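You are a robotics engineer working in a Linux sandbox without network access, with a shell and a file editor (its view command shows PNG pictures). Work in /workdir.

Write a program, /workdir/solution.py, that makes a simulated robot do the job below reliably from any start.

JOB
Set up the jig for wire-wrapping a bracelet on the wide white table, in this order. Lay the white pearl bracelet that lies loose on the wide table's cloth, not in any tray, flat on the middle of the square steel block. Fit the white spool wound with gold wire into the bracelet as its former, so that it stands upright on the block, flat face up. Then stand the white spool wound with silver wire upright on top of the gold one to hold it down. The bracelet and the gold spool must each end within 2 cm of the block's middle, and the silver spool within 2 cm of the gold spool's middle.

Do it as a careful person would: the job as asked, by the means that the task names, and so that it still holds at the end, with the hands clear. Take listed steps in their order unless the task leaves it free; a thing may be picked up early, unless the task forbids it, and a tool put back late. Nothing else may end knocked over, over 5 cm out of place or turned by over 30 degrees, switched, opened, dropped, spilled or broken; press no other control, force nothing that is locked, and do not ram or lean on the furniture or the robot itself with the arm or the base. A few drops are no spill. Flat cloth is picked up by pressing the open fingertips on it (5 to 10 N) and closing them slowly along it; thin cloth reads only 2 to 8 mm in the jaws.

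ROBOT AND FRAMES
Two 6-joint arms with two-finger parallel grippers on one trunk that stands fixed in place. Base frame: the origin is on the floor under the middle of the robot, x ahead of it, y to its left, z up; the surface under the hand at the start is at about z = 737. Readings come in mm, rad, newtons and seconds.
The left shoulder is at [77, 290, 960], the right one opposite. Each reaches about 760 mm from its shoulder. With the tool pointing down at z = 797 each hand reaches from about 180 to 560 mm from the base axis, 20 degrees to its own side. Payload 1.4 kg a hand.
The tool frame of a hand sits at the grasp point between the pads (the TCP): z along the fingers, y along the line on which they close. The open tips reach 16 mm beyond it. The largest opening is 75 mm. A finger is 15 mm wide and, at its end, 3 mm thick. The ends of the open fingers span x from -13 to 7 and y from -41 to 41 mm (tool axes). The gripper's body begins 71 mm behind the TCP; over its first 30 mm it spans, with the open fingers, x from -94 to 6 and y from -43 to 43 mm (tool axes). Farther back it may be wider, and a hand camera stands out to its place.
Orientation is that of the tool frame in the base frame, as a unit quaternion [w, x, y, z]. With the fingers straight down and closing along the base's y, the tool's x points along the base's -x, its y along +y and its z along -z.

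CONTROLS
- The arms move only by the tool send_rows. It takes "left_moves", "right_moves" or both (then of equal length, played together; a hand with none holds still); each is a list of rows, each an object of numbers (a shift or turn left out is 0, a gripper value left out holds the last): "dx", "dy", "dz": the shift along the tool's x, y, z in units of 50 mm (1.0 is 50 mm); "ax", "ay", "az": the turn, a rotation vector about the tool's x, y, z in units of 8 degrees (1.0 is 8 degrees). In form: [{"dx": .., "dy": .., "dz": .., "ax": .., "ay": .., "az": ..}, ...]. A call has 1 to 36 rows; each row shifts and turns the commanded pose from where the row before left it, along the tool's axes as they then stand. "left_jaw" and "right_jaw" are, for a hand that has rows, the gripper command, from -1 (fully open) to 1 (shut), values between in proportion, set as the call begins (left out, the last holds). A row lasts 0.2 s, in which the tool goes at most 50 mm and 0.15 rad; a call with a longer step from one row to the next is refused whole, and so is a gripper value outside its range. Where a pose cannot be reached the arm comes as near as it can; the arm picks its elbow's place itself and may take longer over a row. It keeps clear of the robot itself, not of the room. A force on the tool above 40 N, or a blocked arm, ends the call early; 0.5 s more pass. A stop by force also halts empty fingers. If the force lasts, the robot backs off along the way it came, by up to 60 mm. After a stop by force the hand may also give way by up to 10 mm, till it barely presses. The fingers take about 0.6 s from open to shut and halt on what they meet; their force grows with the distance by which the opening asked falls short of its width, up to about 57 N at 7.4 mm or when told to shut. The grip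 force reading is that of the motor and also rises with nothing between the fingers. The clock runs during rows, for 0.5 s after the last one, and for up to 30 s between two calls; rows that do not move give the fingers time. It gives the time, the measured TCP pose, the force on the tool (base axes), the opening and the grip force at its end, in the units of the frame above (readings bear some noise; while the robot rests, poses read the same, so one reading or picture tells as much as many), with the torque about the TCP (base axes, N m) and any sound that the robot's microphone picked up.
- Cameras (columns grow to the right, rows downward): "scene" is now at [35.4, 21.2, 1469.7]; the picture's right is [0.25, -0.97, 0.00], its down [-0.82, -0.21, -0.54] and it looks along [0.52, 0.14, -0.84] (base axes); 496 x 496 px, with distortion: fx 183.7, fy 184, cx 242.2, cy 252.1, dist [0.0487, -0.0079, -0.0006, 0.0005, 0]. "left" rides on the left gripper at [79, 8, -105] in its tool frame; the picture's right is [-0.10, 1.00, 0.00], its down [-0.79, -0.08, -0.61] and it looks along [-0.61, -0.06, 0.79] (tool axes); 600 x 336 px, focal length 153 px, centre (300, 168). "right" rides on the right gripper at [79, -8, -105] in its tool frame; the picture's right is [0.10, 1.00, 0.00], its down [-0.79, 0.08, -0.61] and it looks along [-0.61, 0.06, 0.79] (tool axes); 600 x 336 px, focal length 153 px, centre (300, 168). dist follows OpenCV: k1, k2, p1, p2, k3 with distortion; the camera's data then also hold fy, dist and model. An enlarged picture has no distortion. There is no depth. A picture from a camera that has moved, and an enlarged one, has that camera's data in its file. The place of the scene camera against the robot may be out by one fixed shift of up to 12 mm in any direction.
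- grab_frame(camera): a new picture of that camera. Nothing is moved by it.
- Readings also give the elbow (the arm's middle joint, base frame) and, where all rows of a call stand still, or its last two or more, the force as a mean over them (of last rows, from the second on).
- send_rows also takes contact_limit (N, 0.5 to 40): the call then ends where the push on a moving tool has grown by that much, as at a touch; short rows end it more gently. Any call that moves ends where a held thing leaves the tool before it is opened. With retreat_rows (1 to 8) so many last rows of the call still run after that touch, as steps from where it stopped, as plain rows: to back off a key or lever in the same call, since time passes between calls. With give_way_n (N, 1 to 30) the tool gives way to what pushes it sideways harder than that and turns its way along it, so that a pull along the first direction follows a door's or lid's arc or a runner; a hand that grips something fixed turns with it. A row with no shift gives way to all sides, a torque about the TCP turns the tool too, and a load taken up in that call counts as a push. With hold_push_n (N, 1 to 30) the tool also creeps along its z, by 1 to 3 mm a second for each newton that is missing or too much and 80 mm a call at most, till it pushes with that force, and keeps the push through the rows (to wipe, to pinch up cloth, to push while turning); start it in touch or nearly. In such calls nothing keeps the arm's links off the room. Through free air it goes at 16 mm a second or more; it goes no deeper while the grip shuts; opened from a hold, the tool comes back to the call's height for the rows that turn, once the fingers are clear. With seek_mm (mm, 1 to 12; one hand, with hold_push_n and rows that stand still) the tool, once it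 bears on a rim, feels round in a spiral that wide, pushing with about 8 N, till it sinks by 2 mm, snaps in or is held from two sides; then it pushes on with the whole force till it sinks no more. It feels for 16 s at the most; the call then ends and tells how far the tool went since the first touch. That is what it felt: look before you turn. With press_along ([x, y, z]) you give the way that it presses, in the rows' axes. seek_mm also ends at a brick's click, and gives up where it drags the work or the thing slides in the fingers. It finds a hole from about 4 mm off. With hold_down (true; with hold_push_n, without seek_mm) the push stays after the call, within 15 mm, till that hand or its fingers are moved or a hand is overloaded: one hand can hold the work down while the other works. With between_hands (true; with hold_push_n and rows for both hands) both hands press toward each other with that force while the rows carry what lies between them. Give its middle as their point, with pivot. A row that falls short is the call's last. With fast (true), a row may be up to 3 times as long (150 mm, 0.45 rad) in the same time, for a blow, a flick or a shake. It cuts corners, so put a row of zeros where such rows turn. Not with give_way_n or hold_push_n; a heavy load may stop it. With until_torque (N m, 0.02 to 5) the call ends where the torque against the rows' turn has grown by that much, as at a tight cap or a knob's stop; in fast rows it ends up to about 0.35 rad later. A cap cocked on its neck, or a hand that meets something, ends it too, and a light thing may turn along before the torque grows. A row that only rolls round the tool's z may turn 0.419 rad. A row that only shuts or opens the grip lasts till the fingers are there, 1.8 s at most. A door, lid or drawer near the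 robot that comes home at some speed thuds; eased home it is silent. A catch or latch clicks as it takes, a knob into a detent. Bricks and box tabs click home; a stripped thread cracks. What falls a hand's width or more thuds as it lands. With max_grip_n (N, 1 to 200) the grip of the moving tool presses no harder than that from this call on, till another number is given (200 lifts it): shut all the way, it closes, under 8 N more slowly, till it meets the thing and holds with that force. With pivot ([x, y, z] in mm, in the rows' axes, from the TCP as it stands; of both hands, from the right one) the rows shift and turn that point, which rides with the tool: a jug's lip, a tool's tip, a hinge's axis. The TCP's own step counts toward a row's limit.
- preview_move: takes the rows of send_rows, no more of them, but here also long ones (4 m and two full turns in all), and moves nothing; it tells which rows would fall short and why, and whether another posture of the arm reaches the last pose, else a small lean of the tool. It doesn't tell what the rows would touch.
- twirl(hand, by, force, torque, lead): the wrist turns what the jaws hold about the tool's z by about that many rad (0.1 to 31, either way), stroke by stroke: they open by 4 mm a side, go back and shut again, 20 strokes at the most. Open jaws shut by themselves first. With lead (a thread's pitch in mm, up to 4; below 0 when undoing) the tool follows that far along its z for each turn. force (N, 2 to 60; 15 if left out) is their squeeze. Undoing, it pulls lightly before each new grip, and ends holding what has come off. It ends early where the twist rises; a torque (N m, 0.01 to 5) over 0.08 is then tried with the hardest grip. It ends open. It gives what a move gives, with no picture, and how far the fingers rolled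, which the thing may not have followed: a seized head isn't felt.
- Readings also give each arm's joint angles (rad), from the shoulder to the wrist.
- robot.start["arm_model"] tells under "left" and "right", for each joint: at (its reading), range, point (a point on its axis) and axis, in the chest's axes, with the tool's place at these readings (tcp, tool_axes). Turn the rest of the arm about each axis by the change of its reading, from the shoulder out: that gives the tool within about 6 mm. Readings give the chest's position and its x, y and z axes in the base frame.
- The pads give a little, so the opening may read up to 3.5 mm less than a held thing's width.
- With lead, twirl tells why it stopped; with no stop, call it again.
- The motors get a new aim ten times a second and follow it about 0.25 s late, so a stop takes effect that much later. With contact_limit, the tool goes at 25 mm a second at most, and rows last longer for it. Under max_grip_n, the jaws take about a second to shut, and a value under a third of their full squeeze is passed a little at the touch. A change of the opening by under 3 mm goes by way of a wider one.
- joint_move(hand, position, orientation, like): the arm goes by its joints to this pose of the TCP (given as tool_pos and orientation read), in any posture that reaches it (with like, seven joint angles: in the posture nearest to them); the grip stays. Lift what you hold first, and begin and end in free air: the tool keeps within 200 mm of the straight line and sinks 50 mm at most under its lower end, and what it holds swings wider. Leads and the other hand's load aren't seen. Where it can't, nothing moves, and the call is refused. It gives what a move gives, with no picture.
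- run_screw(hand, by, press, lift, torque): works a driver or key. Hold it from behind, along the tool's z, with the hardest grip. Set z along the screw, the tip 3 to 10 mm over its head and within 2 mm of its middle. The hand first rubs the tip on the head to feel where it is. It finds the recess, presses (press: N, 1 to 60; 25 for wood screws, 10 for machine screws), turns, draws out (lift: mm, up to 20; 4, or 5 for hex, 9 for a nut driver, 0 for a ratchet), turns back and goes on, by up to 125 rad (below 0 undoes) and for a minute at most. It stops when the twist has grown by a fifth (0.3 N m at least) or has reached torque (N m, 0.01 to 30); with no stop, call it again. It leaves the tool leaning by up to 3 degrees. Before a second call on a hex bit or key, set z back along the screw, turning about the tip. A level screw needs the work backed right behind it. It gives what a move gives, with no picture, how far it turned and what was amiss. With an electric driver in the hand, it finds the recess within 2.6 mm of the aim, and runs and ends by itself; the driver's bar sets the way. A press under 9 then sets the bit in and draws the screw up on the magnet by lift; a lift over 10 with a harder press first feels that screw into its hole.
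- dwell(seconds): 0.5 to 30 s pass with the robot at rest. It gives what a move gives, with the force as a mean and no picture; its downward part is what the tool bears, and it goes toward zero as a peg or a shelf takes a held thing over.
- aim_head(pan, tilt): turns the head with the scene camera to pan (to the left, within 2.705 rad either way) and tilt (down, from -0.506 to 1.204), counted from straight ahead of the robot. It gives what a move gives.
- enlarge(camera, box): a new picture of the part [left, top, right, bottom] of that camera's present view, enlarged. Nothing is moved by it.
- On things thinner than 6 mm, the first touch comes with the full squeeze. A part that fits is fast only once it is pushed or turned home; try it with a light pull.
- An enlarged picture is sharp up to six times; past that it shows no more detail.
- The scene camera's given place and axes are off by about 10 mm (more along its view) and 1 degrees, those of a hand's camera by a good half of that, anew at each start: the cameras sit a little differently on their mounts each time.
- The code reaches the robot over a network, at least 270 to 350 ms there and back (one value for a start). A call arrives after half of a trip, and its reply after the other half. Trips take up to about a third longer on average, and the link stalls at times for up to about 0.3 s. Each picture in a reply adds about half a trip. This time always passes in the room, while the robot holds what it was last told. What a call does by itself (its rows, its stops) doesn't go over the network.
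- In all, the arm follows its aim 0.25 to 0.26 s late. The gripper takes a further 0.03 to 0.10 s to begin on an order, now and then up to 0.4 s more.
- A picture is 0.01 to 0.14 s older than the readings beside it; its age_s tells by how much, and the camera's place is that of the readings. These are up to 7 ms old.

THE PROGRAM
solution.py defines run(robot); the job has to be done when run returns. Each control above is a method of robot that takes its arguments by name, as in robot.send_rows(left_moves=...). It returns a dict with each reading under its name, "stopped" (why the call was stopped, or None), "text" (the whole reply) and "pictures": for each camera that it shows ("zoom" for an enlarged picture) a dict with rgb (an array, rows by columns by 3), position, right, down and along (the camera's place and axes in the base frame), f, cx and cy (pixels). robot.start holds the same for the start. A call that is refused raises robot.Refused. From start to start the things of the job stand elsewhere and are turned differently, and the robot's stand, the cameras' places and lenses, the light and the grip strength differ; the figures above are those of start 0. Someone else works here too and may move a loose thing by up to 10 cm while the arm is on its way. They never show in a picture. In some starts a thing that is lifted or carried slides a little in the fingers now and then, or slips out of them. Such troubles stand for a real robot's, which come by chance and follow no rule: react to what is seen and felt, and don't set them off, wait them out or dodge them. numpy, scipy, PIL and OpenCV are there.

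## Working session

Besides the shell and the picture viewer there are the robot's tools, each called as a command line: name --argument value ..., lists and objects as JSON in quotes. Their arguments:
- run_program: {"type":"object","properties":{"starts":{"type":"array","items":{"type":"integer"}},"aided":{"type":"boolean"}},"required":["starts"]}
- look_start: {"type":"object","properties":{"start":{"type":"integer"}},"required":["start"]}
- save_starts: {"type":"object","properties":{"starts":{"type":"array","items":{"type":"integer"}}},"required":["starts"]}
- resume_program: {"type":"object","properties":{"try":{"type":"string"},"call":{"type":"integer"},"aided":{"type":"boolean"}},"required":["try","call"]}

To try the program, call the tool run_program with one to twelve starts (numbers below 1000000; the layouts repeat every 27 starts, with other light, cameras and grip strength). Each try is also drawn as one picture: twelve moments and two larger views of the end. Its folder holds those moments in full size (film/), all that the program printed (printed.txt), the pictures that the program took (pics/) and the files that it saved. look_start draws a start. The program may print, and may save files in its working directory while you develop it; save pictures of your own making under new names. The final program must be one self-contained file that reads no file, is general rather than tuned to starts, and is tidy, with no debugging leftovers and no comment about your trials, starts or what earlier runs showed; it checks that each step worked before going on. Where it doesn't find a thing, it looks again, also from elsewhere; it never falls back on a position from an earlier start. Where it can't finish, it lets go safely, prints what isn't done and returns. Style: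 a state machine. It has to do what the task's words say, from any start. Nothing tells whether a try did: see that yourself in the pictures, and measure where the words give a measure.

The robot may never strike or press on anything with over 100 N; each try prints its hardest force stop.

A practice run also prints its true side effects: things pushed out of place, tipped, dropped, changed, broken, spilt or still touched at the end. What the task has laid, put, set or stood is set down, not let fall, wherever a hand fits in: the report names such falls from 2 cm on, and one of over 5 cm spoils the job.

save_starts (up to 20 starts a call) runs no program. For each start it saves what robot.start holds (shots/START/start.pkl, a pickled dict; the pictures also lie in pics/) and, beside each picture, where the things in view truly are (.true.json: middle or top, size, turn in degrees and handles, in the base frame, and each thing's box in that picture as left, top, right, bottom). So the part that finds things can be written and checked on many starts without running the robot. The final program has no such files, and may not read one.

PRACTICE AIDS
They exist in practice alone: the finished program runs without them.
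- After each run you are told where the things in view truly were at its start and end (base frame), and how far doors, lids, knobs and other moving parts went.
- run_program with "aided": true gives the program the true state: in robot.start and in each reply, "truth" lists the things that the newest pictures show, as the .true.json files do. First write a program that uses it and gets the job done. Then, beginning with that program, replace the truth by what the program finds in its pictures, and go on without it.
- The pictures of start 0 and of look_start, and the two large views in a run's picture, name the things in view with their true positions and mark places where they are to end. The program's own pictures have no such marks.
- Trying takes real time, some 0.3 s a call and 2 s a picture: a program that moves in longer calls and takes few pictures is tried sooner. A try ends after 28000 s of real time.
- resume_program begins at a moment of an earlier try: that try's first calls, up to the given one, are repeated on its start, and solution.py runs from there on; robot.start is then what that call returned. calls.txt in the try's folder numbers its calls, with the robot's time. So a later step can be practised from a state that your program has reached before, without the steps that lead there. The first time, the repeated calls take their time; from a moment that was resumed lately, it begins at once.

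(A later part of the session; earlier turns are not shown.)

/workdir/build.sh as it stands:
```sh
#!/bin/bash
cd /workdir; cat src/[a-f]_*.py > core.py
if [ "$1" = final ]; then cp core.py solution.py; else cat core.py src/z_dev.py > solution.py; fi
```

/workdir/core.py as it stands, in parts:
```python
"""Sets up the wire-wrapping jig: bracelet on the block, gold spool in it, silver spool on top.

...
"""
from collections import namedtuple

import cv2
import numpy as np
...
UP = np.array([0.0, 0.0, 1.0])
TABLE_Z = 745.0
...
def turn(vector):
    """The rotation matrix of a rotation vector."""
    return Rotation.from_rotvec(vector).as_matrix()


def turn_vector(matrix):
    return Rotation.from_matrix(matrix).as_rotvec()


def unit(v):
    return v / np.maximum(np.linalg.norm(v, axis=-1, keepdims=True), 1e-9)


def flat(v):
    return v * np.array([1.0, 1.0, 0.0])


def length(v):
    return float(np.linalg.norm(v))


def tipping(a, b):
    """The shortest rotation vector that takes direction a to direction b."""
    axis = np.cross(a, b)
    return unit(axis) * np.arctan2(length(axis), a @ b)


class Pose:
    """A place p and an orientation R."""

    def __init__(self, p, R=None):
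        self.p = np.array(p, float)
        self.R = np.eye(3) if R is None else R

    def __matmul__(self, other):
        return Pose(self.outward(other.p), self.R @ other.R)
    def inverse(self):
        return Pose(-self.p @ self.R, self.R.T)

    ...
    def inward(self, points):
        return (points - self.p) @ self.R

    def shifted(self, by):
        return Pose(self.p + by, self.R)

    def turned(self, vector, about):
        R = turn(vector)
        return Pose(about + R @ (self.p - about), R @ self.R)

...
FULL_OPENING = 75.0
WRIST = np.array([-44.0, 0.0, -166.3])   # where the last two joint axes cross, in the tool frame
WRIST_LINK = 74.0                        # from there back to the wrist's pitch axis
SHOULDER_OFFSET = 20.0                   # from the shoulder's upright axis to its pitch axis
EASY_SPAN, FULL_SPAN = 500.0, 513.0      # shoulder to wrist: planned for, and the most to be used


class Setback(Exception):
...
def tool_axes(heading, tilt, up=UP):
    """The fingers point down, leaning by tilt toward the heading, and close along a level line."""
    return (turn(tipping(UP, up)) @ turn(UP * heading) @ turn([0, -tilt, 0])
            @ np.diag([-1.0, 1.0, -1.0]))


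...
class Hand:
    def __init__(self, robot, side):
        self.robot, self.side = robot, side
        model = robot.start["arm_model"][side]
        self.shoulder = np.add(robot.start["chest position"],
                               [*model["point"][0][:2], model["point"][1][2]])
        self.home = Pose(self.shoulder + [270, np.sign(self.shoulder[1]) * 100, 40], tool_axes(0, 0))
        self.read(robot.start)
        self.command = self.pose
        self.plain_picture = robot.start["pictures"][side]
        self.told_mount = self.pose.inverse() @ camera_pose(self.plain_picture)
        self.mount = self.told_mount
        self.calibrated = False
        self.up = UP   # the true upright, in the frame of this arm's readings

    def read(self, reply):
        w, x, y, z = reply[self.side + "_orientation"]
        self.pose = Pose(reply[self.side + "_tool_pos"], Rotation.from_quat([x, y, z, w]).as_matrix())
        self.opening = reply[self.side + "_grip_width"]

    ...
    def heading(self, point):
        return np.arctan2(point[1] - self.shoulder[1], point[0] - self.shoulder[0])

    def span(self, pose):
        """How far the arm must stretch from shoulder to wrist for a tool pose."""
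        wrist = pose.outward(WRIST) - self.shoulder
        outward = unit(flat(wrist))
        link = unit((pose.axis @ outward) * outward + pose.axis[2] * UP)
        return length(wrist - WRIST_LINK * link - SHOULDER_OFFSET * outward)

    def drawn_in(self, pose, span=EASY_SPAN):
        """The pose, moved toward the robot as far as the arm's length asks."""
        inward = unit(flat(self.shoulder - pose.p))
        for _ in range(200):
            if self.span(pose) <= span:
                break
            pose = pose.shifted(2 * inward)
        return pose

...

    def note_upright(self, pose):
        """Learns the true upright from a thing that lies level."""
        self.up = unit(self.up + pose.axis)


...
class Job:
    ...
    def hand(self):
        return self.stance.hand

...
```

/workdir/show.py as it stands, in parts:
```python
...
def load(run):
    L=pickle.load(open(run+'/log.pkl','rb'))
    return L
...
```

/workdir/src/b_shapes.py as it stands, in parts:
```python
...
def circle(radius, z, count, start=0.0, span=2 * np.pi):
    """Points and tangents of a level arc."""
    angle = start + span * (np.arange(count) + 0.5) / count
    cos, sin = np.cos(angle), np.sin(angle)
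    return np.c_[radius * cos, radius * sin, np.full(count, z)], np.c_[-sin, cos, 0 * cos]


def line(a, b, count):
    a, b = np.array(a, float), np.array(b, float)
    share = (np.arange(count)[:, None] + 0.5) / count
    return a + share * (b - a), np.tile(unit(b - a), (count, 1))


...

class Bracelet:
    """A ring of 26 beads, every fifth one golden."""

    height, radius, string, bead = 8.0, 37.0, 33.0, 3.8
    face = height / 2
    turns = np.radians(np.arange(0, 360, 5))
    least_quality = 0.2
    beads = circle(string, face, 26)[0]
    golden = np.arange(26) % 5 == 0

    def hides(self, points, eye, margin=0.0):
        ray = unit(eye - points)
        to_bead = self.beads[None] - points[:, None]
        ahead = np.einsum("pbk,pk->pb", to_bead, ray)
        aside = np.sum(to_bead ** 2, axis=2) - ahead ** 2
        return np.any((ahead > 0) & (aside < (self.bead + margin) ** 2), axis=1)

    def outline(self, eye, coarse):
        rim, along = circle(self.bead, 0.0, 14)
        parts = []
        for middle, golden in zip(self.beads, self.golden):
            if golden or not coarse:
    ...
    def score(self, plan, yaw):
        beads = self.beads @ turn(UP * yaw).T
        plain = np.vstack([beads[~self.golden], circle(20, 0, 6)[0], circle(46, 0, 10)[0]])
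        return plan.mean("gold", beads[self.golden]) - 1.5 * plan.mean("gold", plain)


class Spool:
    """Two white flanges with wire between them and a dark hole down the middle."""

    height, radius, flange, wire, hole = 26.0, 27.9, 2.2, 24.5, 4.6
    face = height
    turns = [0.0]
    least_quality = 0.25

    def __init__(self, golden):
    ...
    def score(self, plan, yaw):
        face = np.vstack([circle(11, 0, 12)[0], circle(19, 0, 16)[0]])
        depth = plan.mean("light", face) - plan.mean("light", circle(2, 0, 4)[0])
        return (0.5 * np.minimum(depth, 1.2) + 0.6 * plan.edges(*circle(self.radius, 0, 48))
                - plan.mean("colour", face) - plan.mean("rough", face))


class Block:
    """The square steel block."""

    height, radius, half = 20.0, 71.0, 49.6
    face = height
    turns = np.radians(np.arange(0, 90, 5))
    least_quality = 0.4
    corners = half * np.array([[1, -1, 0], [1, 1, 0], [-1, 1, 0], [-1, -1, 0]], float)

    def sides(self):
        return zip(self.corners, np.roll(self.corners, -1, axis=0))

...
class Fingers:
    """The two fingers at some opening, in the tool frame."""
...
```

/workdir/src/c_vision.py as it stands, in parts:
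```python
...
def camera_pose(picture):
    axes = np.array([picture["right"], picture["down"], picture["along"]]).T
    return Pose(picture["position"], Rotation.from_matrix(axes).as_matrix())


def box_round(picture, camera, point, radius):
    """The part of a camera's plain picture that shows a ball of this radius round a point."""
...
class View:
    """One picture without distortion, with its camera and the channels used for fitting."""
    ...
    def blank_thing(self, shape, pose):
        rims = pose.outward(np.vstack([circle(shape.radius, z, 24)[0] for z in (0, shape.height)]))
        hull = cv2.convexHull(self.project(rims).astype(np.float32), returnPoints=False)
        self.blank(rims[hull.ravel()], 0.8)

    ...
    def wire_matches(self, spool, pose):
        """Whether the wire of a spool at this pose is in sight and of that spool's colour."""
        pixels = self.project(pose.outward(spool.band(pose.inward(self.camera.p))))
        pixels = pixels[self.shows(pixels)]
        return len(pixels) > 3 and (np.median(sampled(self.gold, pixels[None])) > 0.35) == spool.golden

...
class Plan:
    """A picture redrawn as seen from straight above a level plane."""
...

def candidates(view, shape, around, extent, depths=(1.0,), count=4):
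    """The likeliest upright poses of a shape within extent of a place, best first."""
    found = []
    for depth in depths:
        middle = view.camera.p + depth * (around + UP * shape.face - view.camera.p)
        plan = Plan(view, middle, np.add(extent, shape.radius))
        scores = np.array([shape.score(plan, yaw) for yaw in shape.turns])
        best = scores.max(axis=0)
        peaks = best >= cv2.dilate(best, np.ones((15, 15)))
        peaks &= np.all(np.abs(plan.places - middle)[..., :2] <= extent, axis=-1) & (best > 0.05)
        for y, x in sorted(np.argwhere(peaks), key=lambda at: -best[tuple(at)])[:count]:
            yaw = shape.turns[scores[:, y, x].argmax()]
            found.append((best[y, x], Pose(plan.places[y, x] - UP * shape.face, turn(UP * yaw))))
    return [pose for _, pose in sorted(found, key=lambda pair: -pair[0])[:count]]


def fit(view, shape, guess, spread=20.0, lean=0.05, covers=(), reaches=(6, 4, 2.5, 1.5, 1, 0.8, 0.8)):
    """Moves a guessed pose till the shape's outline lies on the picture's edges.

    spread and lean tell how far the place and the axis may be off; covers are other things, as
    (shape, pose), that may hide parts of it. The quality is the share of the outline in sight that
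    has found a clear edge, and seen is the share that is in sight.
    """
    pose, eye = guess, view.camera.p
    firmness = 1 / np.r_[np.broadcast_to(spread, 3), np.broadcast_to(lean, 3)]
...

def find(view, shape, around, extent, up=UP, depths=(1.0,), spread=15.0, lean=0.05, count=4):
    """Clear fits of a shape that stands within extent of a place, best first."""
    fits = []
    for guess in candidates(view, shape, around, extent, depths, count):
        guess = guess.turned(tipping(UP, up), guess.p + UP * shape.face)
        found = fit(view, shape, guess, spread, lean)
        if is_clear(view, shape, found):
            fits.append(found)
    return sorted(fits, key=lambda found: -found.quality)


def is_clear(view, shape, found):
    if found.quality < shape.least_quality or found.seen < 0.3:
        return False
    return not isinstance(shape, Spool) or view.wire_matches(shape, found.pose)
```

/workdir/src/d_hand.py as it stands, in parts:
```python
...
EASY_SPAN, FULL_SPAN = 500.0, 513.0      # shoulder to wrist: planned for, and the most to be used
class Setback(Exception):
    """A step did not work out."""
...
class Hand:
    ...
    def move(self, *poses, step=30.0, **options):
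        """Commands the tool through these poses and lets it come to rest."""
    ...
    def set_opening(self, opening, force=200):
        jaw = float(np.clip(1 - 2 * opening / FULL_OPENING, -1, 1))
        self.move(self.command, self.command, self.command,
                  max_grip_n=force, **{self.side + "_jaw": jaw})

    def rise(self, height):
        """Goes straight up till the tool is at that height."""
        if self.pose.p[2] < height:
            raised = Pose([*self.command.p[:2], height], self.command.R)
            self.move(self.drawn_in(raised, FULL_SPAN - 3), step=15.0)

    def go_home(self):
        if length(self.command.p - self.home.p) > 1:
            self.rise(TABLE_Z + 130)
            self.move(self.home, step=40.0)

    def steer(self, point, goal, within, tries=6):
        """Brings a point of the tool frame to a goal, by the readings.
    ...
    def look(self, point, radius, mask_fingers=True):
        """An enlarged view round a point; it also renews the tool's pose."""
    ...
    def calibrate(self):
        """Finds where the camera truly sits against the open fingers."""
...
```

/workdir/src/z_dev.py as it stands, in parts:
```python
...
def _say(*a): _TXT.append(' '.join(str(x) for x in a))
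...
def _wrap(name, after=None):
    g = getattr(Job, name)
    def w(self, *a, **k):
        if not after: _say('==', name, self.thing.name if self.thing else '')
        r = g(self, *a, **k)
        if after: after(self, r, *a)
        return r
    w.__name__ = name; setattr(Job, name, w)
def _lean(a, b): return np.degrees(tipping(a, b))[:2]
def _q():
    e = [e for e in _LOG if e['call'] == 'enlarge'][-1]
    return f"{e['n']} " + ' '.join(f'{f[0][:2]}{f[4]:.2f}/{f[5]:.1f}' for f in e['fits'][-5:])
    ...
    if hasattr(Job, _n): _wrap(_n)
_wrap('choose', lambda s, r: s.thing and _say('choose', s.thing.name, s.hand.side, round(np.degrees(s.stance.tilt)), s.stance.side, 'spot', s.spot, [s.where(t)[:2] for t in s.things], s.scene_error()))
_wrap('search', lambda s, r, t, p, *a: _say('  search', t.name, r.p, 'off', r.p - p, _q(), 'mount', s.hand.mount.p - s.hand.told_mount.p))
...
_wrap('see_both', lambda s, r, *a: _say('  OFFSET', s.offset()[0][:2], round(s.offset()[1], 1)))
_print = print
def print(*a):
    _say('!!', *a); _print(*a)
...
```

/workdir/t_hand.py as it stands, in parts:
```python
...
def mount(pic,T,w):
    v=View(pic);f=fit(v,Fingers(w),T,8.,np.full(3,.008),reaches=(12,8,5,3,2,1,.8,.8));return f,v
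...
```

```bash
cd /workdir && python3 - <<'EOF'
import re
p='src/b_shapes.py'; s=open(p).read()
s=s.replace('''class Bracelet:
    """A ring of 26 beads, every fifth one golden."""
''','''class Round:
    """A shape that is round as seen from above."""

    def spans(self, points, margin):
        return np.linalg.norm(flat(points), axis=1) < self.radius + margin

    def hold_near(self, point):
        """The place nearest to a point at which the pads take a firm hold."""
        return point


class Bracelet(Round):
    """A ring of 26 beads, every fifth one golden."""
''')
s=s.replace('''    golden = np.arange(26) % 5 == 0

''','''    golden = np.arange(26) % 5 == 0

    def hold_near(self, point):
        return self.beads[np.argmin(np.linalg.norm(self.beads - point, axis=1))]

''')
s=s.replace('class Spool:','class Spool(Round):')
s=s.replace('''    def sides(self):
''','''    def spans(self, points, margin):
        return np.abs(flat(points)).max(axis=1) < self.half + margin

    def sides(self):
''')
s=s.rstrip('\n')+'''

    def bulk(self):
        """Points on the fingers, the gripper's body and its camera, and the room that each needs."""
        edges = [line(a, b, 8)[0] for contour in self.both for a, b in zip(contour, contour[1:])]
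        body = [line([x, -55, -71], [x, 55, -71], 8)[0] for x in (-94, -44, 6)]
        camera = [line([79 + x, -20, z - 105], [79 + x, 20, z - 105], 3)[0]
                  for x, z in ((16, 0), (0, 16), (12, -16))]
        points = np.vstack(edges + body + camera)
        return points, np.clip(0.25 * (8 - points[:, 2]), -2.0, 8.0)


'''
open(p,'w').write(s)

p='src/c_vision.py'; s=open(p).read()
a=s.index('def candidates('); b=s.index('def fit(')
s=s[:a]+'''def candidates(view, shape, around, extent, axis, depths, count):
    """The likeliest poses of a shape with this axis within extent of a place, best first."""
    frame = Pose(around + UP * shape.height / 2 - axis * shape.height / 2, turn(tipping(UP, axis)))
    view = copy(view)
    view.camera = frame.inverse() @ view.camera
    found = []
    for depth in depths if unit(view.camera.p - UP * shape.face)[2] > 0.1 else ():
        middle = view.camera.p + depth * (UP * shape.face - view.camera.p)
        plan = Plan(view, middle, np.add(extent, shape.radius))
        scores = np.array([shape.score(plan, yaw) for yaw in shape.turns])
        best = scores.max(axis=0)
        peaks = best >= cv2.dilate(best, np.ones((15, 15)))
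        peaks &= np.all(np.abs(plan.places - middle)[..., :2] <= extent, axis=-1) & (best > 0.05)
        for y, x in sorted(np.argwhere(peaks), key=lambda at: -best[tuple(at)])[:count]:
            yaw = shape.turns[scores[:, y, x].argmax()]
            found.append((best[y, x], Pose(plan.places[y, x] - UP * shape.face, turn(UP * yaw))))
    return [frame @ pose for _, pose in sorted(found, key=lambda pair: -pair[0])[:count]]


'''+s[b:]
a=s.index('def find(')
s=s[:a]+'''def is_clear(view, shape, found):
    if found.quality < shape.least_quality or found.seen < 0.3:
        return False
    return not isinstance(shape, Spool) or view.wire_matches(shape, found.pose)


def find(view, shape, around, extent, axes, depths=(1.0,), spread=15.0, lean=0.05, count=4):
    """The best clear fit of a shape within extent of a place, about one of these axes, or None."""
    fits = [fit(view, shape, guess, spread, lean)
            for axis in axes for guess in candidates(view, shape, around, extent, axis, depths, count)]
    return max((found for found in fits if is_clear(view, shape, found)),
               key=lambda found: found.quality, default=None)


def leaning(angle, count):
    """Axes that lean by an angle, all round the upright."""
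    return [turn(angle * along) @ UP for along in circle(1.0, 0.0, count)[1]]


'''
open(p,'w').write(s)
p='src/a_head.py'; s=open(p).read()
s=s.replace('from collections import namedtuple\n','from collections import namedtuple\nfrom copy import copy\n')
s=s.replace('''class Pose:''','''def angle(a, b):
    return length(tipping(a, b))


class Pose:''')
s=s.replace('''    def turned(self, vector, about):''','''    def with_axis(self, axis):
        return self.turned(tipping(self.axis, axis), self.p)

    def turned(self, vector, about):''')
open(p,'w').write(s)
p='src/b_shapes.py'; s=open(p).read()
s=s.replace('''    angle = start + span * (np.arange(count) + 0.5) / count
    cos, sin = np.cos(angle), np.sin(angle)''','''    angles = start + span * (np.arange(count) + 0.5) / count
    cos, sin = np.cos(angles), np.sin(angles)''')
open(p,'w').write(s)
p='src/c_vision.py'; s=open(p).read()
s=s.replace('''def leaning(angle, count):
    """Axes that lean by an angle, all round the upright."""
    return [turn(angle * along)''','''def leaning(by, count):
    """Axes that lean by an angle, all round the upright."""
    return [turn(by * along)''')
open(p,'w').write(s)

p='src/d_hand.py'; s=open(p).read()
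a=s.index('    def span(self'); b=s.index('    def drawn_in(')
s=s[:a]+'''    def posture(self, pose):
        """How far the arm stretches from shoulder to wrist for a tool pose, and the wrist's roll."""
        wrist = pose.outward(WRIST) - self.shoulder
        outward = unit(flat(wrist))
        ahead, upward = unit(np.array([pose.axis @ outward, pose.axis[2]]))
        link, across = ahead * outward + upward * UP, (ahead * UP - upward * outward) @ pose.R
        return (length(wrist - WRIST_LINK * link - SHOULDER_OFFSET * outward),
                np.arctan2(across[1], -across[0]))

    def span(self, pose):
        return self.posture(pose)[0]

    def overreach(self, pose):
        """By about how many mm a tool pose lies beyond what the arm does with ease."""
        span, roll = self.posture(pose)
        return max(0.0, span - EASY_SPAN) + 200 * max(0.0, abs(roll) - EASY_ROLL)

'''+s[b:]
s=s.replace('''the most to be used
''','''the most to be used
EASY_ROLL = 1.88
''')
s=s.replace('''        self.up = UP   # the true upright, in the frame of this arm's readings
''','''        self.up = UP           # the true upright, in the frame of this arm's readings
        self.table = TABLE_Z   # the table's height in that frame
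''')
a=s.index('    def note_upright(')
s=s[:a].rstrip('\n')+'\n\n\n'
open(p,'w').write(s)
EOF
cat > src/e_job.py <<'EOF'
# ---------------------------------------------------------------- the things and where they are

WORK_MIDDLE = np.array([490.0, 0.0, TABLE_Z])   # the part of the table that the hands can reach
WORK_EXTENT = (270.0, 330.0)

# How a kind of thing is held: the height on the thing and the possible distances from its middle
# at which the pads go, how far along the fingers it then lies, the least and the best tilt of the
# fingers, the opening to come down with, the openings that mean it is held, and the squeeze.
Grip = namedtuple("Grip", "height sides depth least_tilt best_tilt opening held force")
BRACELET_GRIP = Grip(4.0, (-33.0, 33.0), 12.6, -0.35, -0.07, 26.0, (3.0, 12.0), 20)
SPOOL_GRIP = Grip(25.0, (0.0,), 6.5, 0.07, 0.21, FULL_OPENING, (44.0, 60.0), 20)


class Thing:
    def __init__(self, name, shape, grip=None, seat=None, seat_level=0.0):
        self.name, self.shape, self.grip = name, shape, grip
        self.seat = seat              # the thing that it is to be centred on
        self.seat_level = seat_level  # height of its underside over the table once it is there
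        self.level = 0.0              # that height at present
        self.seen = None              # its pose by the scene camera
        self.placed = False
        self.disturbed = False        # it may have fallen, and so may lie aslant


class Layout:
    """What is known of the things on the table."""

    def __init__(self):
        self.block = Thing("steel block", Block())
        self.bracelet = Thing("bracelet", Bracelet(), BRACELET_GRIP, self.block, Block.height)
        self.gold = Thing("gold spool", Spool(True), SPOOL_GRIP, self.bracelet, Block.height)
        self.silver = Thing("silver spool", Spool(False), SPOOL_GRIP, self.gold,
                            Block.height + Spool.height)
        self.steps = [self.bracelet, self.gold, self.silver]
        self.things = [self.block] + self.steps
        self.scene_errors = []   # where hands found things, less where the scene camera put them

    def scene_error(self):
        return np.median(self.scene_errors, axis=0) if self.scene_errors else np.zeros(3)

    def pose(self, thing):
        return Pose(flat(thing.seen.p + self.scene_error()) + UP * (TABLE_Z + thing.level), thing.seen.R)

    def note(self, thing, pose):
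        thing.seen = Pose(pose.p - self.scene_error(), pose.R)

    def note_first_sight(self, thing, pose):
        """Unless the thing has moved, a hand's first sight of it tells the scene camera's error."""
        if length(flat(pose.p - self.pose(thing).p)) < (20 if len(self.scene_errors) > 1 else 45):
            self.scene_errors.append(flat(pose.p - thing.seen.p))
        self.note(thing, pose)

    def relief(self, without, margin):
        """A function that tells how high the other things rise over the table at or near points."""
        others = [(other.shape, self.pose(other)) for other in self.things if other is not without]

        def heights(points):
            return np.max([shape.spans(pose.inward(flat(points) + UP * pose.p[2]), margin)
                           * (pose.p[2] - TABLE_Z + shape.height) for shape, pose in others], axis=0)
        return heights

    def free_spots(self, thing):
        """Places on the bare table for a thing, the roomy ones near to both hands first."""
        others = [(other.shape, self.pose(other).p) for other in self.things if other is not thing]
        nearest = min(self.pose(other).p[0] for other in self.things)
        grid = [np.array([x, y, TABLE_Z]) for x in np.arange(min(nearest, 440), 580, 15.0)
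                for y in np.arange(-150, 151, 15.0)]

        def merit(spot):
            room = min(length(flat(spot - place)) - shape.radius for shape, place in others)
            return min(room, 75) - 0.15 * np.hypot(spot[0], abs(spot[1]) + 300)
        return sorted(grid, key=merit, reverse=True)


# ---------------------------------------------------------------- how a thing is taken

SWINGS = np.radians([0, -25, 25, -50, 50, -75, 75, -90, 90, -98, 98, -106, 106, -114, 114])


class Stance:
    """A hand at a thing: its fingers tilted, swung from the arm's heading, and to one side."""

    def __init__(self, hand, grip, tilt, swing, side):
        self.hand, self.grip, self.tilt, self.swing, self.side = hand, grip, tilt, swing, side
        along = np.clip(1 + 9 * tilt, -2.5, 4.3) if side else -1.0
        self.pad = np.array([along, 0.0, grip.depth])   # where the thing lies on the pads

    def pose(self, place):
        """The tool's pose at a thing that has this pose."""
        R = tool_axes(self.hand.heading(place.p) + self.swing, self.tilt, place.axis)
        return Pose(place.p + self.grip.height * place.axis + self.side * R[:, 1] - R @ self.pad, R)


class Planner:
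    """Weighs tool poses at a thing by the arm's reach and the room round the hand."""

    def __init__(self, layout, thing):
        self.grip = thing.grip
        self.heights = layout.relief(thing, 7.0)
        self.bulk, self.room = Fingers(thing.grip.opening).bulk()

    def strain(self, hand, pose):
        """By about how many mm a tool pose lacks reach or room."""
        points = pose.with_axis(turn(tipping(hand.up, UP)) @ pose.axis).outward(self.bulk)
        crowding = np.max(hand.table + self.heights(points) + self.room - points[:, 2])
        return hand.overreach(pose.shifted(UP * 15)) + max(0.0, crowding)

    def best(self, hand, source, goal):
        """The cost and the stance of the easiest way to move the thing between two poses."""
        grip, best = self.grip, (np.inf, None)
        options = [(abs(tilt - grip.best_tilt) + 0.03 * abs(swing), tilt, swing, side)
                   for tilt in np.arange(grip.least_tilt, 0.92, 0.035)
                   for swing in SWINGS for side in grip.sides]
        for cost, *manner in sorted(options):
            if cost > best[0]:
                break
            stance = Stance(hand, grip, *manner)
            for place in (goal, source):
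                if cost < best[0]:
                    cost += 0.05 * self.strain(hand, stance.pose(place))
            if cost < best[0]:
                best = cost, stance
        return best


EOF
cat > t2.py <<'EOF'
import sys,json,pickle,time
from core import *
np.set_printoptions(precision=0,suppress=True)
class R: pass
for k in range(27):
    r=R(); r.start=pickle.load(open(f'shots/{k}/start.pkl','rb'))
    hs=[Hand(r,'left'),Hand(r,'right')]
    T=json.load(open(f'shots/{k}/pics/000_scene.true.json'))['things']
    for f in ('left','right'): T+=json.load(open(f'shots/{k}/pics/000_{f}.true.json'))['things']
    def get(n):
        o=[]
        for t in T:
            if t['name']==n and not any(t['centre']==u['centre'] for u in o): o.append(t)
        return o
    L=Layout(); sp=sorted(get('wire spool'),key=lambda t:-t['centre'][0])
    try: items=[(L.block,get('steel bench block')[0]),(L.bracelet,get('pearl bracelet')[0]),(L.gold,sp[0]),(L.silver,sp[1])]
    except IndexError: print(k,'missing'); continue
    for th,t in items: th.seen=Pose(t['centre'],turn(UP*np.radians(t['yaw'])))
    out=f'{k:2d} '; t0=time.time()
    for th in L.steps:
        P=Planner(L,th); goal=Pose(flat(L.pose(L.block).p)+UP*(745+th.seat_level))
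        c,s=min((P.best(h,L.pose(th),goal) for h in hs),key=lambda x:x[0])
        out+=f'| {s.hand.side[0]} c{c:.2f} t{np.degrees(s.tilt):4.0f} sw{np.degrees(s.swing):5.0f} {s.side:4.0f} st {P.strain(s.hand,s.pose(L.pose(th))):2.0f},{P.strain(s.hand,s.pose(goal)):2.0f} '
        th.seen=goal; th.level=th.seat_level
    print(out,f'{time.time()-t0:.1f}s')
EOF
./build.sh && python3 t2.py
```

```text
 0 | r c0.05 t  -4 sw  -90  -33 st  0, 0 | l c0.25 t  26 sw    0    0 st  0, 0 | l c0.00 t  12 sw    0    0 st  0, 0  0.3s
 1 | r c0.65 t  32 sw   25   33 st  0, 0 | l c0.35 t  32 sw    0    0 st  0, 0 | l c0.35 t  32 sw    0    0 st  0, 0  0.6s
 2 | r c0.05 t  -4 sw  -90  -33 st  0, 0 | l c0.00 t  12 sw    0    0 st  0, 0 | l c0.00 t  12 sw    0    0 st  0, 0  0.4s
 3 | l c0.61 t  30 sw  -25  -33 st  0, 0 | l c0.35 t  32 sw    0    0 st  0, 0 | l c0.35 t  32 sw    0    0 st  0, 0  0.4s
 4 | r c0.04 t  -4 sw  -75  -33 st  0, 0 | l c0.00 t  12 sw    0    0 st  0, 0 | l c0.00 t  12 sw    0    0 st  0, 0  0.4s
 5 | l c0.04 t  -4 sw  -75  -33 st  0, 0 | l c0.39 t  34 sw    0    0 st  0, 0 | l c0.04 t  14 sw    0    0 st  0, 0  0.3s
 6 | r c0.06 t  -4 sw -106  -33 st  0, 0 | l c0.39 t  34 sw    0    0 st  0, 0 | r c0.28 t  28 sw    0    0 st  0, 0  0.4s
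 7 | r c0.57 t  28 sw  -25  -33 st  0, 0 | l c0.60 t  46 sw    0    0 st  0, 0 | r c0.35 t  32 sw    0    0 st  0, 0  0.6s
 8 | r c0.23 t -14 sw -114  -33 st  0, 0 | l c0.66 t  48 sw    0    0 st  1, 0 | r c0.28 t  28 sw    0    0 st  0, 0  0.5s
 9 | r c0.61 t  30 sw  -25  -33 st  0, 0 | r c0.59 t  44 sw    0    0 st  1, 0 | r c0.39 t  34 sw    0    0 st  0, 0  0.6s
10 | l c0.21 t -12 sw -114  -33 st  0, 0 | l c0.21 t  24 sw    0    0 st  0, 0 | l c0.25 t  26 sw    0    0 st  0, 0  0.3s
11 | l c0.06 t  -4 sw -106  -33 st  0, 0 | l c0.18 t  22 sw    0    0 st  0, 0 | l c0.18 t  22 sw    0    0 st  0, 0  0.2s
12 | r c0.05 t  -4 sw  -90  -33 st  0, 0 | l c0.49 t  40 sw    0    0 st  0, 0 | l c0.00 t  12 sw    0    0 st  0, 0  0.6s
13 | l c0.19 t -10 sw -106  -33 st  0, 1 | l c0.21 t  24 sw    0    0 st  0, 0 | l c0.21 t  24 sw    0    0 st  0, 0  0.3s
14 | r c0.05 t  -4 sw  -90  -33 st  0, 0 | l c0.21 t  24 sw    0    0 st  0, 0 | r c0.00 t  12 sw    0    0 st  0, 0  0.5s
15 | r c0.61 t  30 sw  -25  -33 st  0, 0 | l c0.39 t  34 sw    0    0 st  0, 0 | l c0.39 t  34 sw    0    0 st  0, 0  0.5s
16 | r c0.04 t  -4 sw  -75  -33 st  0, 0 | l c0.11 t  18 sw    0    0 st  0, 0 | l c0.00 t  12 sw    0    0 st  0, 0  0.4s
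17 | r c0.54 t -20 sw  114   33 st  0, 4 | r c0.46 t  38 sw    0    0 st  0, 0 | r c0.32 t  30 sw    0    0 st  0, 0  0.5s
18 | r c0.06 t  -4 sw -106  -33 st  0, 0 | l c0.42 t  36 sw    0    0 st  0, 0 | l c0.11 t  18 sw    0    0 st  0, 0  0.6s
19 | r c0.04 t  -4 sw  -75  -33 st  0, 0 | l c0.21 t  24 sw    0    0 st  0, 0 | l c0.00 t  12 sw    0    0 st  0, 0  0.5s
20 | r c0.52 t -20 sw -114  -33 st  0, 4 | l c0.32 t  30 sw    0    0 st  0, 0 | l c0.32 t  30 sw    0    0 st  0, 0  0.4s
21 | r c0.05 t  -4 sw  -98  -33 st  0, 0 | r c0.21 t  24 sw    0    0 st  0, 0 | r c0.14 t  20 sw    0    0 st  0, 0  0.4s
22 | r c0.03 t  -4 sw  -50  -33 st  0, 0 | l c0.25 t  26 sw    0    0 st  0, 0 | l c0.00 t  12 sw    0    0 st  0, 0  0.3s
23 | r c0.20 t -12 sw -114  -33 st  0, 0 | l c0.35 t  32 sw    0    0 st  0, 0 | r c0.32 t  30 sw    0    0 st  0, 0  0.5s
24 | r c0.05 t  -4 sw  -90  -33 st  0, 0 | r c0.51 t  40 sw    0    0 st  0, 0 | r c0.35 t  32 sw    0    0 st  0, 0  0.4s
25 | r c0.06 t  -4 sw -106  -33 st  0, 0 | l c0.32 t  30 sw    0    0 st  0, 0 | l c0.04 t  14 sw    0    0 st  0, 0  0.6s
26 | r c0.06 t  -4 sw -106  -33 st  0, 0 | l c0.28 t  28 sw    0    0 st  0, 0 | r c0.18 t  22 sw    0    0 st  0, 0  0.3s
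```

```bash
cd /workdir && python3 - <<'EOF'
p='src/e_job.py'; s=open(p).read()
s=s.replace("points = pose.with_axis(turn(tipping(hand.up, UP)) @ pose.axis).outward(self.bulk)","points = pose.turned(tipping(hand.up, UP), pose.p).outward(self.bulk)")
a=s.index('    def note(self'); b=s.index('    def note_first_sight(')
s=s[:a]+'''    def note(self, thing, pose):
        thing.seen = Pose(pose.p - self.scene_error(), pose.R)

    def stack(self):
        return [self.block] + [step for step in self.steps if step.placed]

'''+s[b:]
s=s.replace('''        if length(flat(pose.p - self.pose(thing).p)) < (20 if len(self.scene_errors) > 1 else 45):
            self.scene_errors.append(flat(pose.p - thing.seen.p))
        self.note(thing, pose)
''','''        shift = flat(pose.p - self.pose(thing).p)
        stack = self.stack() if thing in self.stack() else []
        poses = {other: self.pose(other).shifted(shift) for other in stack} | {thing: pose}
        if len(stack) < 2 and length(shift) < (20 if len(self.scene_errors) > 1 else 45):
            self.scene_errors.append(flat(pose.p - thing.seen.p))
        for other, place in poses.items():
            self.note(other, place)
''')
open('src/e_plan.py','w').write(s)
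p='src/d_hand.py'; s=open(p).read()
s=s.replace('''    # reach
''','''    def from_true(self, pose):
        """A true pose as this arm's readings would give it."""
        return pose.turned(tipping(UP, self.up), pose.p).shifted(UP * (self.table - TABLE_Z))

    def to_true(self, pose):
        return pose.turned(tipping(self.up, UP), pose.p).shifted(UP * (TABLE_Z - self.table))

    # reach
''')
open(p,'w').write(s)
p='src/e_plan.py'; s=open(p).read()
s=s.replace("points = pose.turned(tipping(hand.up, UP), pose.p).outward(self.bulk)","points = hand.to_true(pose).outward(self.bulk)")
s=s.replace("np.max(hand.table + self","np.max(TABLE_Z + self")
s=s.replace('''the easiest way to move the thing between two poses."""
''','''the easiest way to move the thing between two poses."""
        source, goal = hand.from_true(source), hand.from_true(goal)
''')
open(p,'w').write(s)
EOF
rm src/e_job.py; cat > src/f_job.py <<'EOF'
# ---------------------------------------------------------------- the job

HAND_DEPTHS = (0.88, 0.94, 1.0, 1.06, 1.12)   # a thing's possible distance, as a share of the guess
CARRY_CLEARANCE = 14.0
MOST_SETBACKS = 14


class Job:
    """The state machine. Each state is a method that returns the next state."""

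    def __init__(self, robot):
        self.robot = robot
        self.hands = [Hand(robot, "left"), Hand(robot, "right")]
        self.layout = Layout()
        self.setbacks = 0
        self.thing = None        # the thing being moved
        self.stance = None       # how it is taken
        self.spot = None         # a free place on the table, if it goes there instead of its seat
        self.target = None       # pose of what the hand is steering to, in its readings' frame
        self.in_hand = None      # pose of the held thing in the tool frame

    def run(self):
        state = self.survey
        while state:
            try:
                state = state()
            except (Setback, self.robot.Refused) as setback:
                print(f"{state.__name__}: {setback}")
                self.setbacks += 1
                state = self.recover if self.setbacks < MOST_SETBACKS else None

    @property
    def hand(self):
        return self.stance.hand

    # ---- finding things with the scene camera

    def scene_view(self, point, radius):
        box = box_round(self.scene_picture, camera_pose(self.scene_picture), point, radius)
        return View(self.robot.enlarge(camera="scene", box=box)["pictures"]["zoom"])

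    def scene_find(self, view, thing, around, extent, axes):
        return find(view, thing.shape, flat(around) + UP * TABLE_Z, extent, axes,
                    spread=(15, 15, 1), lean=0.01 if len(axes) == 1 else 0.2, count=6)

    def survey(self):
        layout = self.layout
        for hand in self.hands:
            hand.go_home()
        stack = layout.stack()
        missing = [thing for thing in layout.things if thing not in stack or len(stack) == 1]
        if missing:
            self.robot.aim_head(pan=0.0, tilt=1.0)
            self.scene_picture = self.robot.grab_frame(camera="scene")["pictures"]["scene"]
            view = self.scene_view(WORK_MIDDLE, 330.0)
        for thing in missing:
            found = None
            if thing.disturbed:
                found = self.scene_find(self.scene_view(thing.seen.p, 130.0), thing, thing.seen.p, 100.0,
                                        [UP] + leaning(0.42, 8))
            found = found or self.scene_find(view, thing, WORK_MIDDLE, WORK_EXTENT, [UP])
            if not found:
                raise Setback(f"the {thing.name} is not in sight")
            thing.seen, thing.level = found.pose, 0.0
        return self.choose

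    # ---- choosing what to move, where to and how

    def goal(self):
        if self.spot is not None:
            return Pose(self.spot)
        return Pose(flat(self.layout.pose(self.thing.seat).p) + UP * (TABLE_Z + self.thing.seat_level))

    def easiest(self, source, goal):
        planner = Planner(self.layout, self.thing)
        return min((planner.best(hand, source, goal) for hand in self.hands), key=lambda way: way[0])

    def choose(self):
        self.thing = next((step for step in self.layout.steps if not step.placed), None)
        if self.thing is None:
            return None
        self.spot = None
        source = self.layout.pose(self.thing)
        cost, self.stance = self.easiest(source, self.goal())
        if cost > 0.5:
            spot = Pose(self.layout.free_spots(self.thing)[0])
            first, stance = self.easiest(source, spot)
            if max(first, self.easiest(spot, self.goal())[0]) < cost - 0.1:
                self.spot, self.stance = spot.p, stance
        return self.approach

    # ---- finding things with a hand's camera

    def search(self, thing):
        """Finds a thing from where the hand is, and takes note of it."""
        hand = self.hand
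        place = hand.from_true(self.layout.pose(thing))
        for extent in (45.0, 140.0):
            view = hand.look(place.p + UP * thing.shape.face / 2, extent + thing.shape.radius / 2)
            if self.in_hand:
                view.blank_thing(self.thing.shape, self.held())
            axes = [hand.up] + ([place.axis] + leaning(0.42, 8) if thing.disturbed else [])
            found = find(view, thing.shape, place.p, extent, axes, HAND_DEPTHS,
                         lean=0.2 if thing.disturbed else 0.05)
            if found:
                self.learn_from(thing, found.pose)
                self.layout.note_first_sight(thing, hand.to_true(found.pose))
                return found.pose
        raise Setback(f"the {hand.side} hand does not see the {thing.name}")

    def learn_from(self, thing, pose):
        """A thing that lies as it should tells the table's height and the upright."""
        hand = self.hand
        if thing.disturbed:
            thing.level = max(0.0, pose.p[2] - hand.table)
        else:
            hand.table, hand.up = pose.p[2] - thing.level, unit(hand.up + 2 * pose.axis)

    def track(self, view, thing, pose, covers=()):
        """The pose of a thing that should be about where it was."""
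        found = fit(view, thing.shape, pose, 6.0, 0.03, covers)
        if not is_clear(view, thing.shape, found):
            found = find(view, thing.shape, pose.p, 25.0, [pose.axis], (0.95, 1.0, 1.05))
        if not found:
            raise Setback(f"the {thing.name} is no longer where it was seen")
        self.learn_from(thing, found.pose)
        return found.pose

    def held(self):
        return self.hand.pose @ self.in_hand

    def see_held(self, view=None, covers=()):
        shape, pose = self.thing.shape, self.held()
        view = view or self.hand.look(pose.p + pose.axis * shape.height / 2, 50.0)
        found = fit(view, shape, pose, 4.0, 0.08, covers)
        if not is_clear(view, shape, found):
            found = find(view, shape, pose.p, 20.0, [pose.axis] + leaning(0.35, 6), (0.94, 1.0, 1.06), lean=0.2)
        if not found:
            raise Setback(f"the {self.thing.name} is not seen in the hand")
        self.in_hand = self.hand.pose.inverse() @ found.pose

    # ---- taking a thing

    def approach(self):
        hand, thing = self.hand, self.thing
        over = self.stance.pose(hand.from_true(self.layout.pose(thing))).shifted(UP * 90)
        hand.move(hand.drawn_in(over), step=40.0, **{hand.side + "_jaw": -1.0})
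        if not hand.calibrated:
            hand.calibrate()
        self.target = self.search(thing)
        self.stance = Planner(self.layout, thing).best(hand, self.layout.pose(thing), self.goal())[1]
        return self.descend

    def see_target(self):
        view = self.hand.look(self.target.p + self.target.axis * self.thing.shape.height / 2, 48.0)
        self.target = self.track(view, self.thing, self.target)

    def descend(self):
        hand, thing, stance = self.hand, self.thing, self.stance
        pose = stance.pose(self.target)
        hold = pose.outward(stance.pad)
        hand.move(hand.drawn_in(pose.shifted(UP * 80)), hand.drawn_in(pose.shifted(UP * 35), FULL_SPAN - 5),
                  **{hand.side + "_jaw": 1 - 2 * thing.grip.opening / FULL_OPENING})
        for height in (18.0, 8.0, 0.0):
            self.see_target()
            if height > 10:
                pose = stance.pose(self.target)
                hold = pose.outward(stance.pad)
                hand.move(hand.command.turned(turn_vector(pose.R @ hand.pose.R.T), hand.pose.p))
            hold = self.target.outward(thing.shape.hold_near(self.target.inward(hold)))
            hand.steer(stance.pad, hold + height * hand.up, 1.5, tries=4 if height else 2)
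        return self.grasp

    def grasp(self):
        hand, thing, grip = self.hand, self.thing, self.thing.grip
        if thing is self.layout.bracelet:
            hand.move(hand.command.shifted(-3 * UP))
        self.see_target()
        self.in_hand = hand.pose.inverse() @ self.target
        hand.set_opening(0.0, grip.force)
        if not grip.held[0] < hand.opening < grip.held[1]:
            raise Setback(f"the fingers missed the {thing.name}")
        self.in_hand = hand.pose.inverse() @ self.target
        self.see_held()
        return self.carry

    # ---- carrying it

    def holding_pose(self, place):
        """The tool's pose that holds the thing upright with its underside centred on a place."""
        hand, held = self.hand, self.held()
        pose = hand.pose.turned(tipping(held.axis, hand.up), held.p)
        facing = np.arctan2(-pose.R[0, 1], pose.R[1, 1])
        swing = hand.heading(place) + self.stance.swing - facing
        return pose.turned(hand.up * swing, held.p).shifted(place - held.p)

    def ferry(self, goal):
        """Takes the held thing to over a place, no higher than what it has to pass."""
        hand, shape = self.hand, self.thing.shape
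        start = self.held().p
        path = start + np.linspace(0, 1, 30)[:, None] * flat(goal - start)
        relief = self.layout.relief(self.thing, shape.radius + 25)(path)
        heights = hand.table + CARRY_CLEARANCE + np.maximum.accumulate(np.maximum(relief, Spool.height))
        for height in np.unique(heights):
            for _ in range(3):
                held = self.held()
                lacking = height - held.p[2] + shape.radius * length(flat(held.axis))
                if lacking > 4:
                    hand.move(hand.drawn_in(hand.command.shifted(UP * lacking), FULL_SPAN - 3), step=10.0)
            self.see_held()
            end = flat(path[heights == height][-1]) + UP * (height + 4)
            hand.move(hand.drawn_in(self.holding_pose(end), FULL_SPAN - 5), step=20.0)
        self.see_held()

    def carry(self):
        self.ferry(self.goal().p)
        if self.spot is not None:
            return self.set_down
        self.target = self.search(self.thing.seat)
        if length(flat(self.target.p - self.held().p)) > 25:
            self.ferry(self.target.p)
            self.target = self.search(self.thing.seat)
        return self.align

    # ---- putting it down

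    def seat_point(self):
        return self.target.p + self.target.axis * (self.thing.seat_level - self.thing.seat.level)

    def see_both(self):
        """Renews the poses of the held thing and its seat from one picture."""
        thing, seat = self.thing, self.thing.seat
        middle = (self.held().p + self.target.p) / 2 + UP * thing.shape.height / 3
        view = self.hand.look(middle, seat.shape.radius + length(self.held().p - self.target.p) / 2 + 3)
        self.see_held(view, [(seat.shape, self.target)] if seat is self.layout.bracelet else [])
        self.target = self.track(view, seat, self.target, [(thing.shape, self.held())])

    def offset(self):
        """From the seat to the held thing's underside: sideways as a vector, and the height."""
        offset = self.held().p - self.seat_point()
        height = offset @ self.target.axis
        return offset - height * self.target.axis, height

    def align(self):
        hand = self.hand
        tight = self.thing is self.layout.gold
        for height in (18.0, 13.0, 10.0, 9.0, 9.0, 9.0, 9.0, 9.0) if tight else (14.0, 7.0):
            self.see_both()
            aside, above = self.offset()
            if tight and above < 10.5 and length(aside) < 0.7:
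                break
            lean = tipping(self.held().axis, self.target.axis)
            if length(lean) > 0.025 and height > 12:
                hand.move(hand.command.turned(lean, self.held().p))
            if length(aside) > 5:
                hand.move(hand.command.shifted(-aside), step=10.0)
            hand.steer(self.in_hand.p, self.seat_point() + height * self.target.axis,
                       0.5 if tight and height < 12 else 1.5)
        return self.lower

    def sink(self, by):
        """Lowers the command; tells whether the hand followed."""
        before = self.hand.pose.p[2]
        self.hand.move(self.hand.command.shifted(-by * self.hand.up), step=3.0)
        return before - self.hand.pose.p[2] > 0.35 * by

    def lower(self):
        self.see_both()
        stalls = 0
        for _ in range(8):
            stalls += not self.sink(max(3.0, self.offset()[1] - 1))
            self.see_both()
            if stalls > 1 or (stalls and self.offset()[1] < 2):
                break
        return self.release

    def set_down(self):
        hand = self.hand
        hand.steer(self.in_hand.p, flat(self.spot) + UP * (hand.table + 14), 3.0, tries=2)
        stalls = 0
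        for _ in range(14):
            stalls = 0 if self.sink(3.0) else stalls + 1
            if stalls > 1:
                break
        return self.release

    def release(self):
        hand, thing = self.hand, self.thing
        pose = self.held()
        hand.set_opening(thing.grip.opening)
        self.in_hand = None
        hand.rise(hand.pose.p[2] + 50)
        self.layout.note(thing, hand.to_true(pose))
        thing.disturbed = False
        if self.spot is not None:
            return self.survey
        self.layout.note(thing.seat, hand.to_true(self.target))
        thing.placed, thing.level = True, thing.seat_level
        return self.inspect

    def inspect(self):
        hand, layout = self.hand, self.layout
        stack = layout.stack()
        poses = {thing: hand.from_true(layout.pose(thing)) for thing in stack}
        view = hand.look(poses[self.thing].p, 72.0)
        for thing in reversed(stack):
            covers = [(other.shape, poses[other]) for other in stack[1:] if other is not thing]
            found = fit(view, thing.shape, poses[thing], 6.0, 0.05, covers)
            poses[thing] = found.pose
            _say('  insp', thing.name, found.pose.p, f'{found.quality:.2f}/{found.seen:.2f}')
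        for thing in stack[1:]:
            _say('  REL', thing.name, poses[thing.seat].inward(poses[thing].p), poses[layout.block].inward(poses[thing].p), np.degrees(angle(poses[thing].axis, poses[layout.block].axis)))
        return self.survey

    def recover(self):
        hand, thing = self.hand, self.thing
        if self.in_hand:
            self.layout.note(thing, hand.to_true(self.held()))
            if hand.opening > thing.grip.held[0]:
                return None
            self.in_hand, thing.disturbed = None, True
        return self.survey


def run(robot):
    Job(robot).run()
EOF
python3 - <<'EOF'
p='/workdir/src/z_dev.py'; s=open(p).read()
a=s.index("_wrap('choose'"); b=s.index('_print = print')
s=s[:a]+'''_wrap('choose', lambda s, r: s.thing and _say('choose', s.thing.name, s.hand.side, 'tilt', round(np.degrees(s.stance.tilt)), 'swing', round(np.degrees(s.stance.swing)), s.stance.side, 'spot', s.spot, [s.layout.pose(t).p[:2] for t in s.layout.things], s.layout.scene_error()))
_wrap('search', lambda s, r, t, *a: _say('  search', t.name, r.p, 'lean', _lean(UP, r.axis), _q(), 'mount', s.hand.mount.p - s.hand.told_mount.p))
_wrap('track', lambda s, r, v, t, p, *a: _say('  track', t.name, r.p, 'd', r.p - p.p, 'lean', _lean(UP, r.axis), _q()))
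def _beads(s):
    if s.thing.name != 'bracelet': return ''
    b = s.in_hand.outward(Bracelet.beads); b = b[np.argsort(np.linalg.norm(b - [1.5, 0, 12.6], axis=1))[:2]]
    return f'beads {b[0]} {b[1]}'
_wrap('see_held', lambda s, r, *a: _say('  held', s.in_hand.p, 'lean', _lean(s.hand.up, s.held().axis), _q(), _beads(s)))
_wrap('see_both', lambda s, r, *a: _say('  OFFSET', s.offset()[0][:2], round(s.offset()[1], 1)))
'''+s[b:]
open(p,'w').write(s)
EOF
./build.sh && python3 -c "import solution" && python3 t2.py | head -3
```

```text
 0 | r c0.05 t  -4 sw  -90  -33 st  0, 0 | l c0.25 t  26 sw    0    0 st  0, 0 | l c0.00 t  12 sw    0    0 st  0, 0  0.3s
 1 | r c0.65 t  32 sw   25   33 st  0, 0 | l c0.35 t  32 sw    0    0 st  0, 0 | l c0.35 t  32 sw    0    0 st  0, 0  0.5s
 2 | r c0.05 t  -4 sw  -90  -33 st  0, 0 | l c0.00 t  12 sw    0    0 st  0, 0 | l c0.00 t  12 sw    0    0 st  0, 0  0.3s
```

run_program --starts '[0,3]'

```text
start 0: the program ran to its end; ended at 176 s after 133 calls; force stops 0; side effects: wire spool is still touched; picture: runs/008_start0/film.png
truly, at the start (base frame, mm): pearl bracelet middle [538.0, -46.0, 749.0], turned 20.0 degrees; steel bench block middle [409.0, -75.0, 755.0], turned 164.0 degrees; wire spool middle [604.0, 93.0, 758.0], turned -98.0 degrees; wire spool middle [364.0, 41.0, 758.0], turned 161.0 degrees; silicone mat middle [510.0, 311.0, 746.0], turned 7.0 degrees; lemon napkin middle [510.0, 311.0, 745.0], its own corners [[384.0, 164.0, 745.0], [629.0, 158.0, 745.0], [636.0, 458.0, 745.0], [391.0, 464.0, 745.0]], 100% lying open; silicone mat middle [500.0, -410.0, 746.0], turned -1.0 degrees; gingham napkin middle [500.0, -410.0, 745.0], its own corners [[374.0, -557.0, 745.0], [619.0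, -563.0, 745.0], [626.0, -263.0, 745.0], [381.0, -257.0, 745.0]], 100% lying open
truly, at the end (base frame, mm): pearl bracelet middle [407.0, -75.0, 769.0], turned 6.0 degrees; steel bench block middle [409.0, -75.0, 755.0], turned 164.0 degrees; wire spool middle [407.0, -76.0, 782.0], turned -125.0 degrees; wire spool middle [409.0, -70.0, 824.0], turned 154.0 degrees; silicone mat middle [500.0, -410.0, 746.0], turned -1.0 degrees; gingham napkin middle [500.0, -410.0, 745.0], its own corners [[374.0, -557.0, 745.0], [619.0, -563.0, 745.0], [626.0, -263.0, 745.0], [381.0, -257.0, 745.0]], 100% lying open; stirring stick middle [697.0, 113.0, 746.0], turned 25.0 degrees; stirring stick middle [712.0, 120.0, 746.0], turned 25.0 degrees; resin bottle cap middle [507.0, -685.0, 806.0], turned -17.0 degrees; silicone mat middle [510.0, 311.0, 746.0], turned 7.0 degrees; lemon napkin middle [510.0, 311.0, 745.0], its own corners [[384.0, 164.0, 745.0], [629.0, 158.0, 745.0], [636.0, 458.0, 745.0], [391.0, 464.0, 745.0]], 100% lying open; small resin bottle middle [507.0, -685.0, 770.0], turned -17.0 degrees; ultraviolet torch button middle [564.0, -737.0, 838.0], slid to -0.0 (shut 0.0, open 2.0); stirring stick middle [681.0, -501.0, 746.0], turned 13.0 degrees
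truly, parts that move: ultraviolet torch button slides from 0 (shut) to 2 (open) mm: -0 at the start, -0 to -0 on the way, -0 at the end; jet lighter trigger slides from 0 (shut) to 2 (open) mm: -0 at the start, -0 to -0 on the way, -0 at the end
descend: the gold spool is no longer where it was seen
carry: the left hand does not see the gold spool

start 3: the program ran to its end; ended at 224 s after 172 calls; force stops 0; side effects: none; picture: runs/008_start3/film.png
truly, at the start (base frame, mm): pearl bracelet middle [452.0, -118.0, 749.0], turned -126.0 degrees; steel bench block middle [586.0, 6.0, 755.0], turned 176.0 degrees; wire spool middle [461.0, 125.0, 758.0], turned 70.0 degrees; wire spool middle [411.0, 6.0, 758.0], turned -142.0 degrees; silicone mat middle [450.0, -360.0, 746.0], turned -1.0 degrees; gingham napkin middle [450.0, -360.0, 745.0], its own corners [[324.0, -507.0, 745.0], [569.0, -513.0, 745.0], [576.0, -213.0, 745.0], [331.0, -207.0, 745.0]], 100% lying open; silicone mat middle [460.0, 361.0, 746.0], turned 7.0 degrees; lemon napkin middle [460.0, 361.0, 745.0], its own corners [[334.0, 214.0, 745.0], [579.0, 208.0, 745.0], [586.0, 508.0, 745.0], [341.0, 514.0, 745.0]], 100% lying open; stirring stick middle [647.0, 163.0, 746.0], turned 25.0 degrees; stirring stick middle [662.0, 170.0, 746.0], turned 25.0 degrees
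truly, at the end (base frame, mm): pearl bracelet middle [591.0, 7.0, 769.0], turned -100.0 degrees; steel bench block middle [586.0, 6.0, 755.0], turned 177.0 degrees; wire spool middle [591.0, 8.0, 778.0], turned 65.0 degrees; wire spool middle [595.0, 6.0, 804.0], turned -133.0 degrees; silicone mat middle [450.0, -360.0, 746.0], turned -1.0 degrees; gingham napkin middle [450.0, -360.0, 745.0], its own corners [[324.0, -507.0, 745.0], [569.0, -513.0, 745.0], [576.0, -213.0, 745.0], [331.0, -207.0, 745.0]], 100% lying open; silicone mat middle [460.0, 361.0, 746.0], turned 7.0 degrees; lemon napkin middle [460.0, 361.0, 745.0], its own corners [[334.0, 214.0, 745.0], [579.0, 208.0, 745.0], [586.0, 508.0, 745.0], [341.0, 514.0, 745.0]], 100% lying open; resin bottle cap middle [457.0, -635.0, 806.0], turned -17.0 degrees; small resin bottle middle [457.0, -635.0, 770.0], turned -17.0 degrees; ultraviolet torch button middle [514.0, -687.0, 838.0], slid to -0.0 (shut 0.0, open 2.0); ultraviolet torch button middle [513.0, 692.0, 838.0], slid to -0.0 (shut 0.0, open 2.0); stirring stick middle [631.0, -451.0, 746.0], turned 13.0 degrees; resin bottle cap middle [572.0, 653.0, 806.0], turned 39.0 degrees; ultraviolet torch middle [514.0, -687.0, 790.0], turned 48.0 degrees; necklace cord middle [411.0, -706.0, 746.0]
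truly, parts that move: ultraviolet torch button slides from 0 (shut) to 2 (open) mm: -0 at the start, -0 to -0 on the way, -0 at the end; jet lighter trigger slides from 0 (shut) to 2 (open) mm: -0 at the start, -0 to -0 on the way, -0 at the end
```

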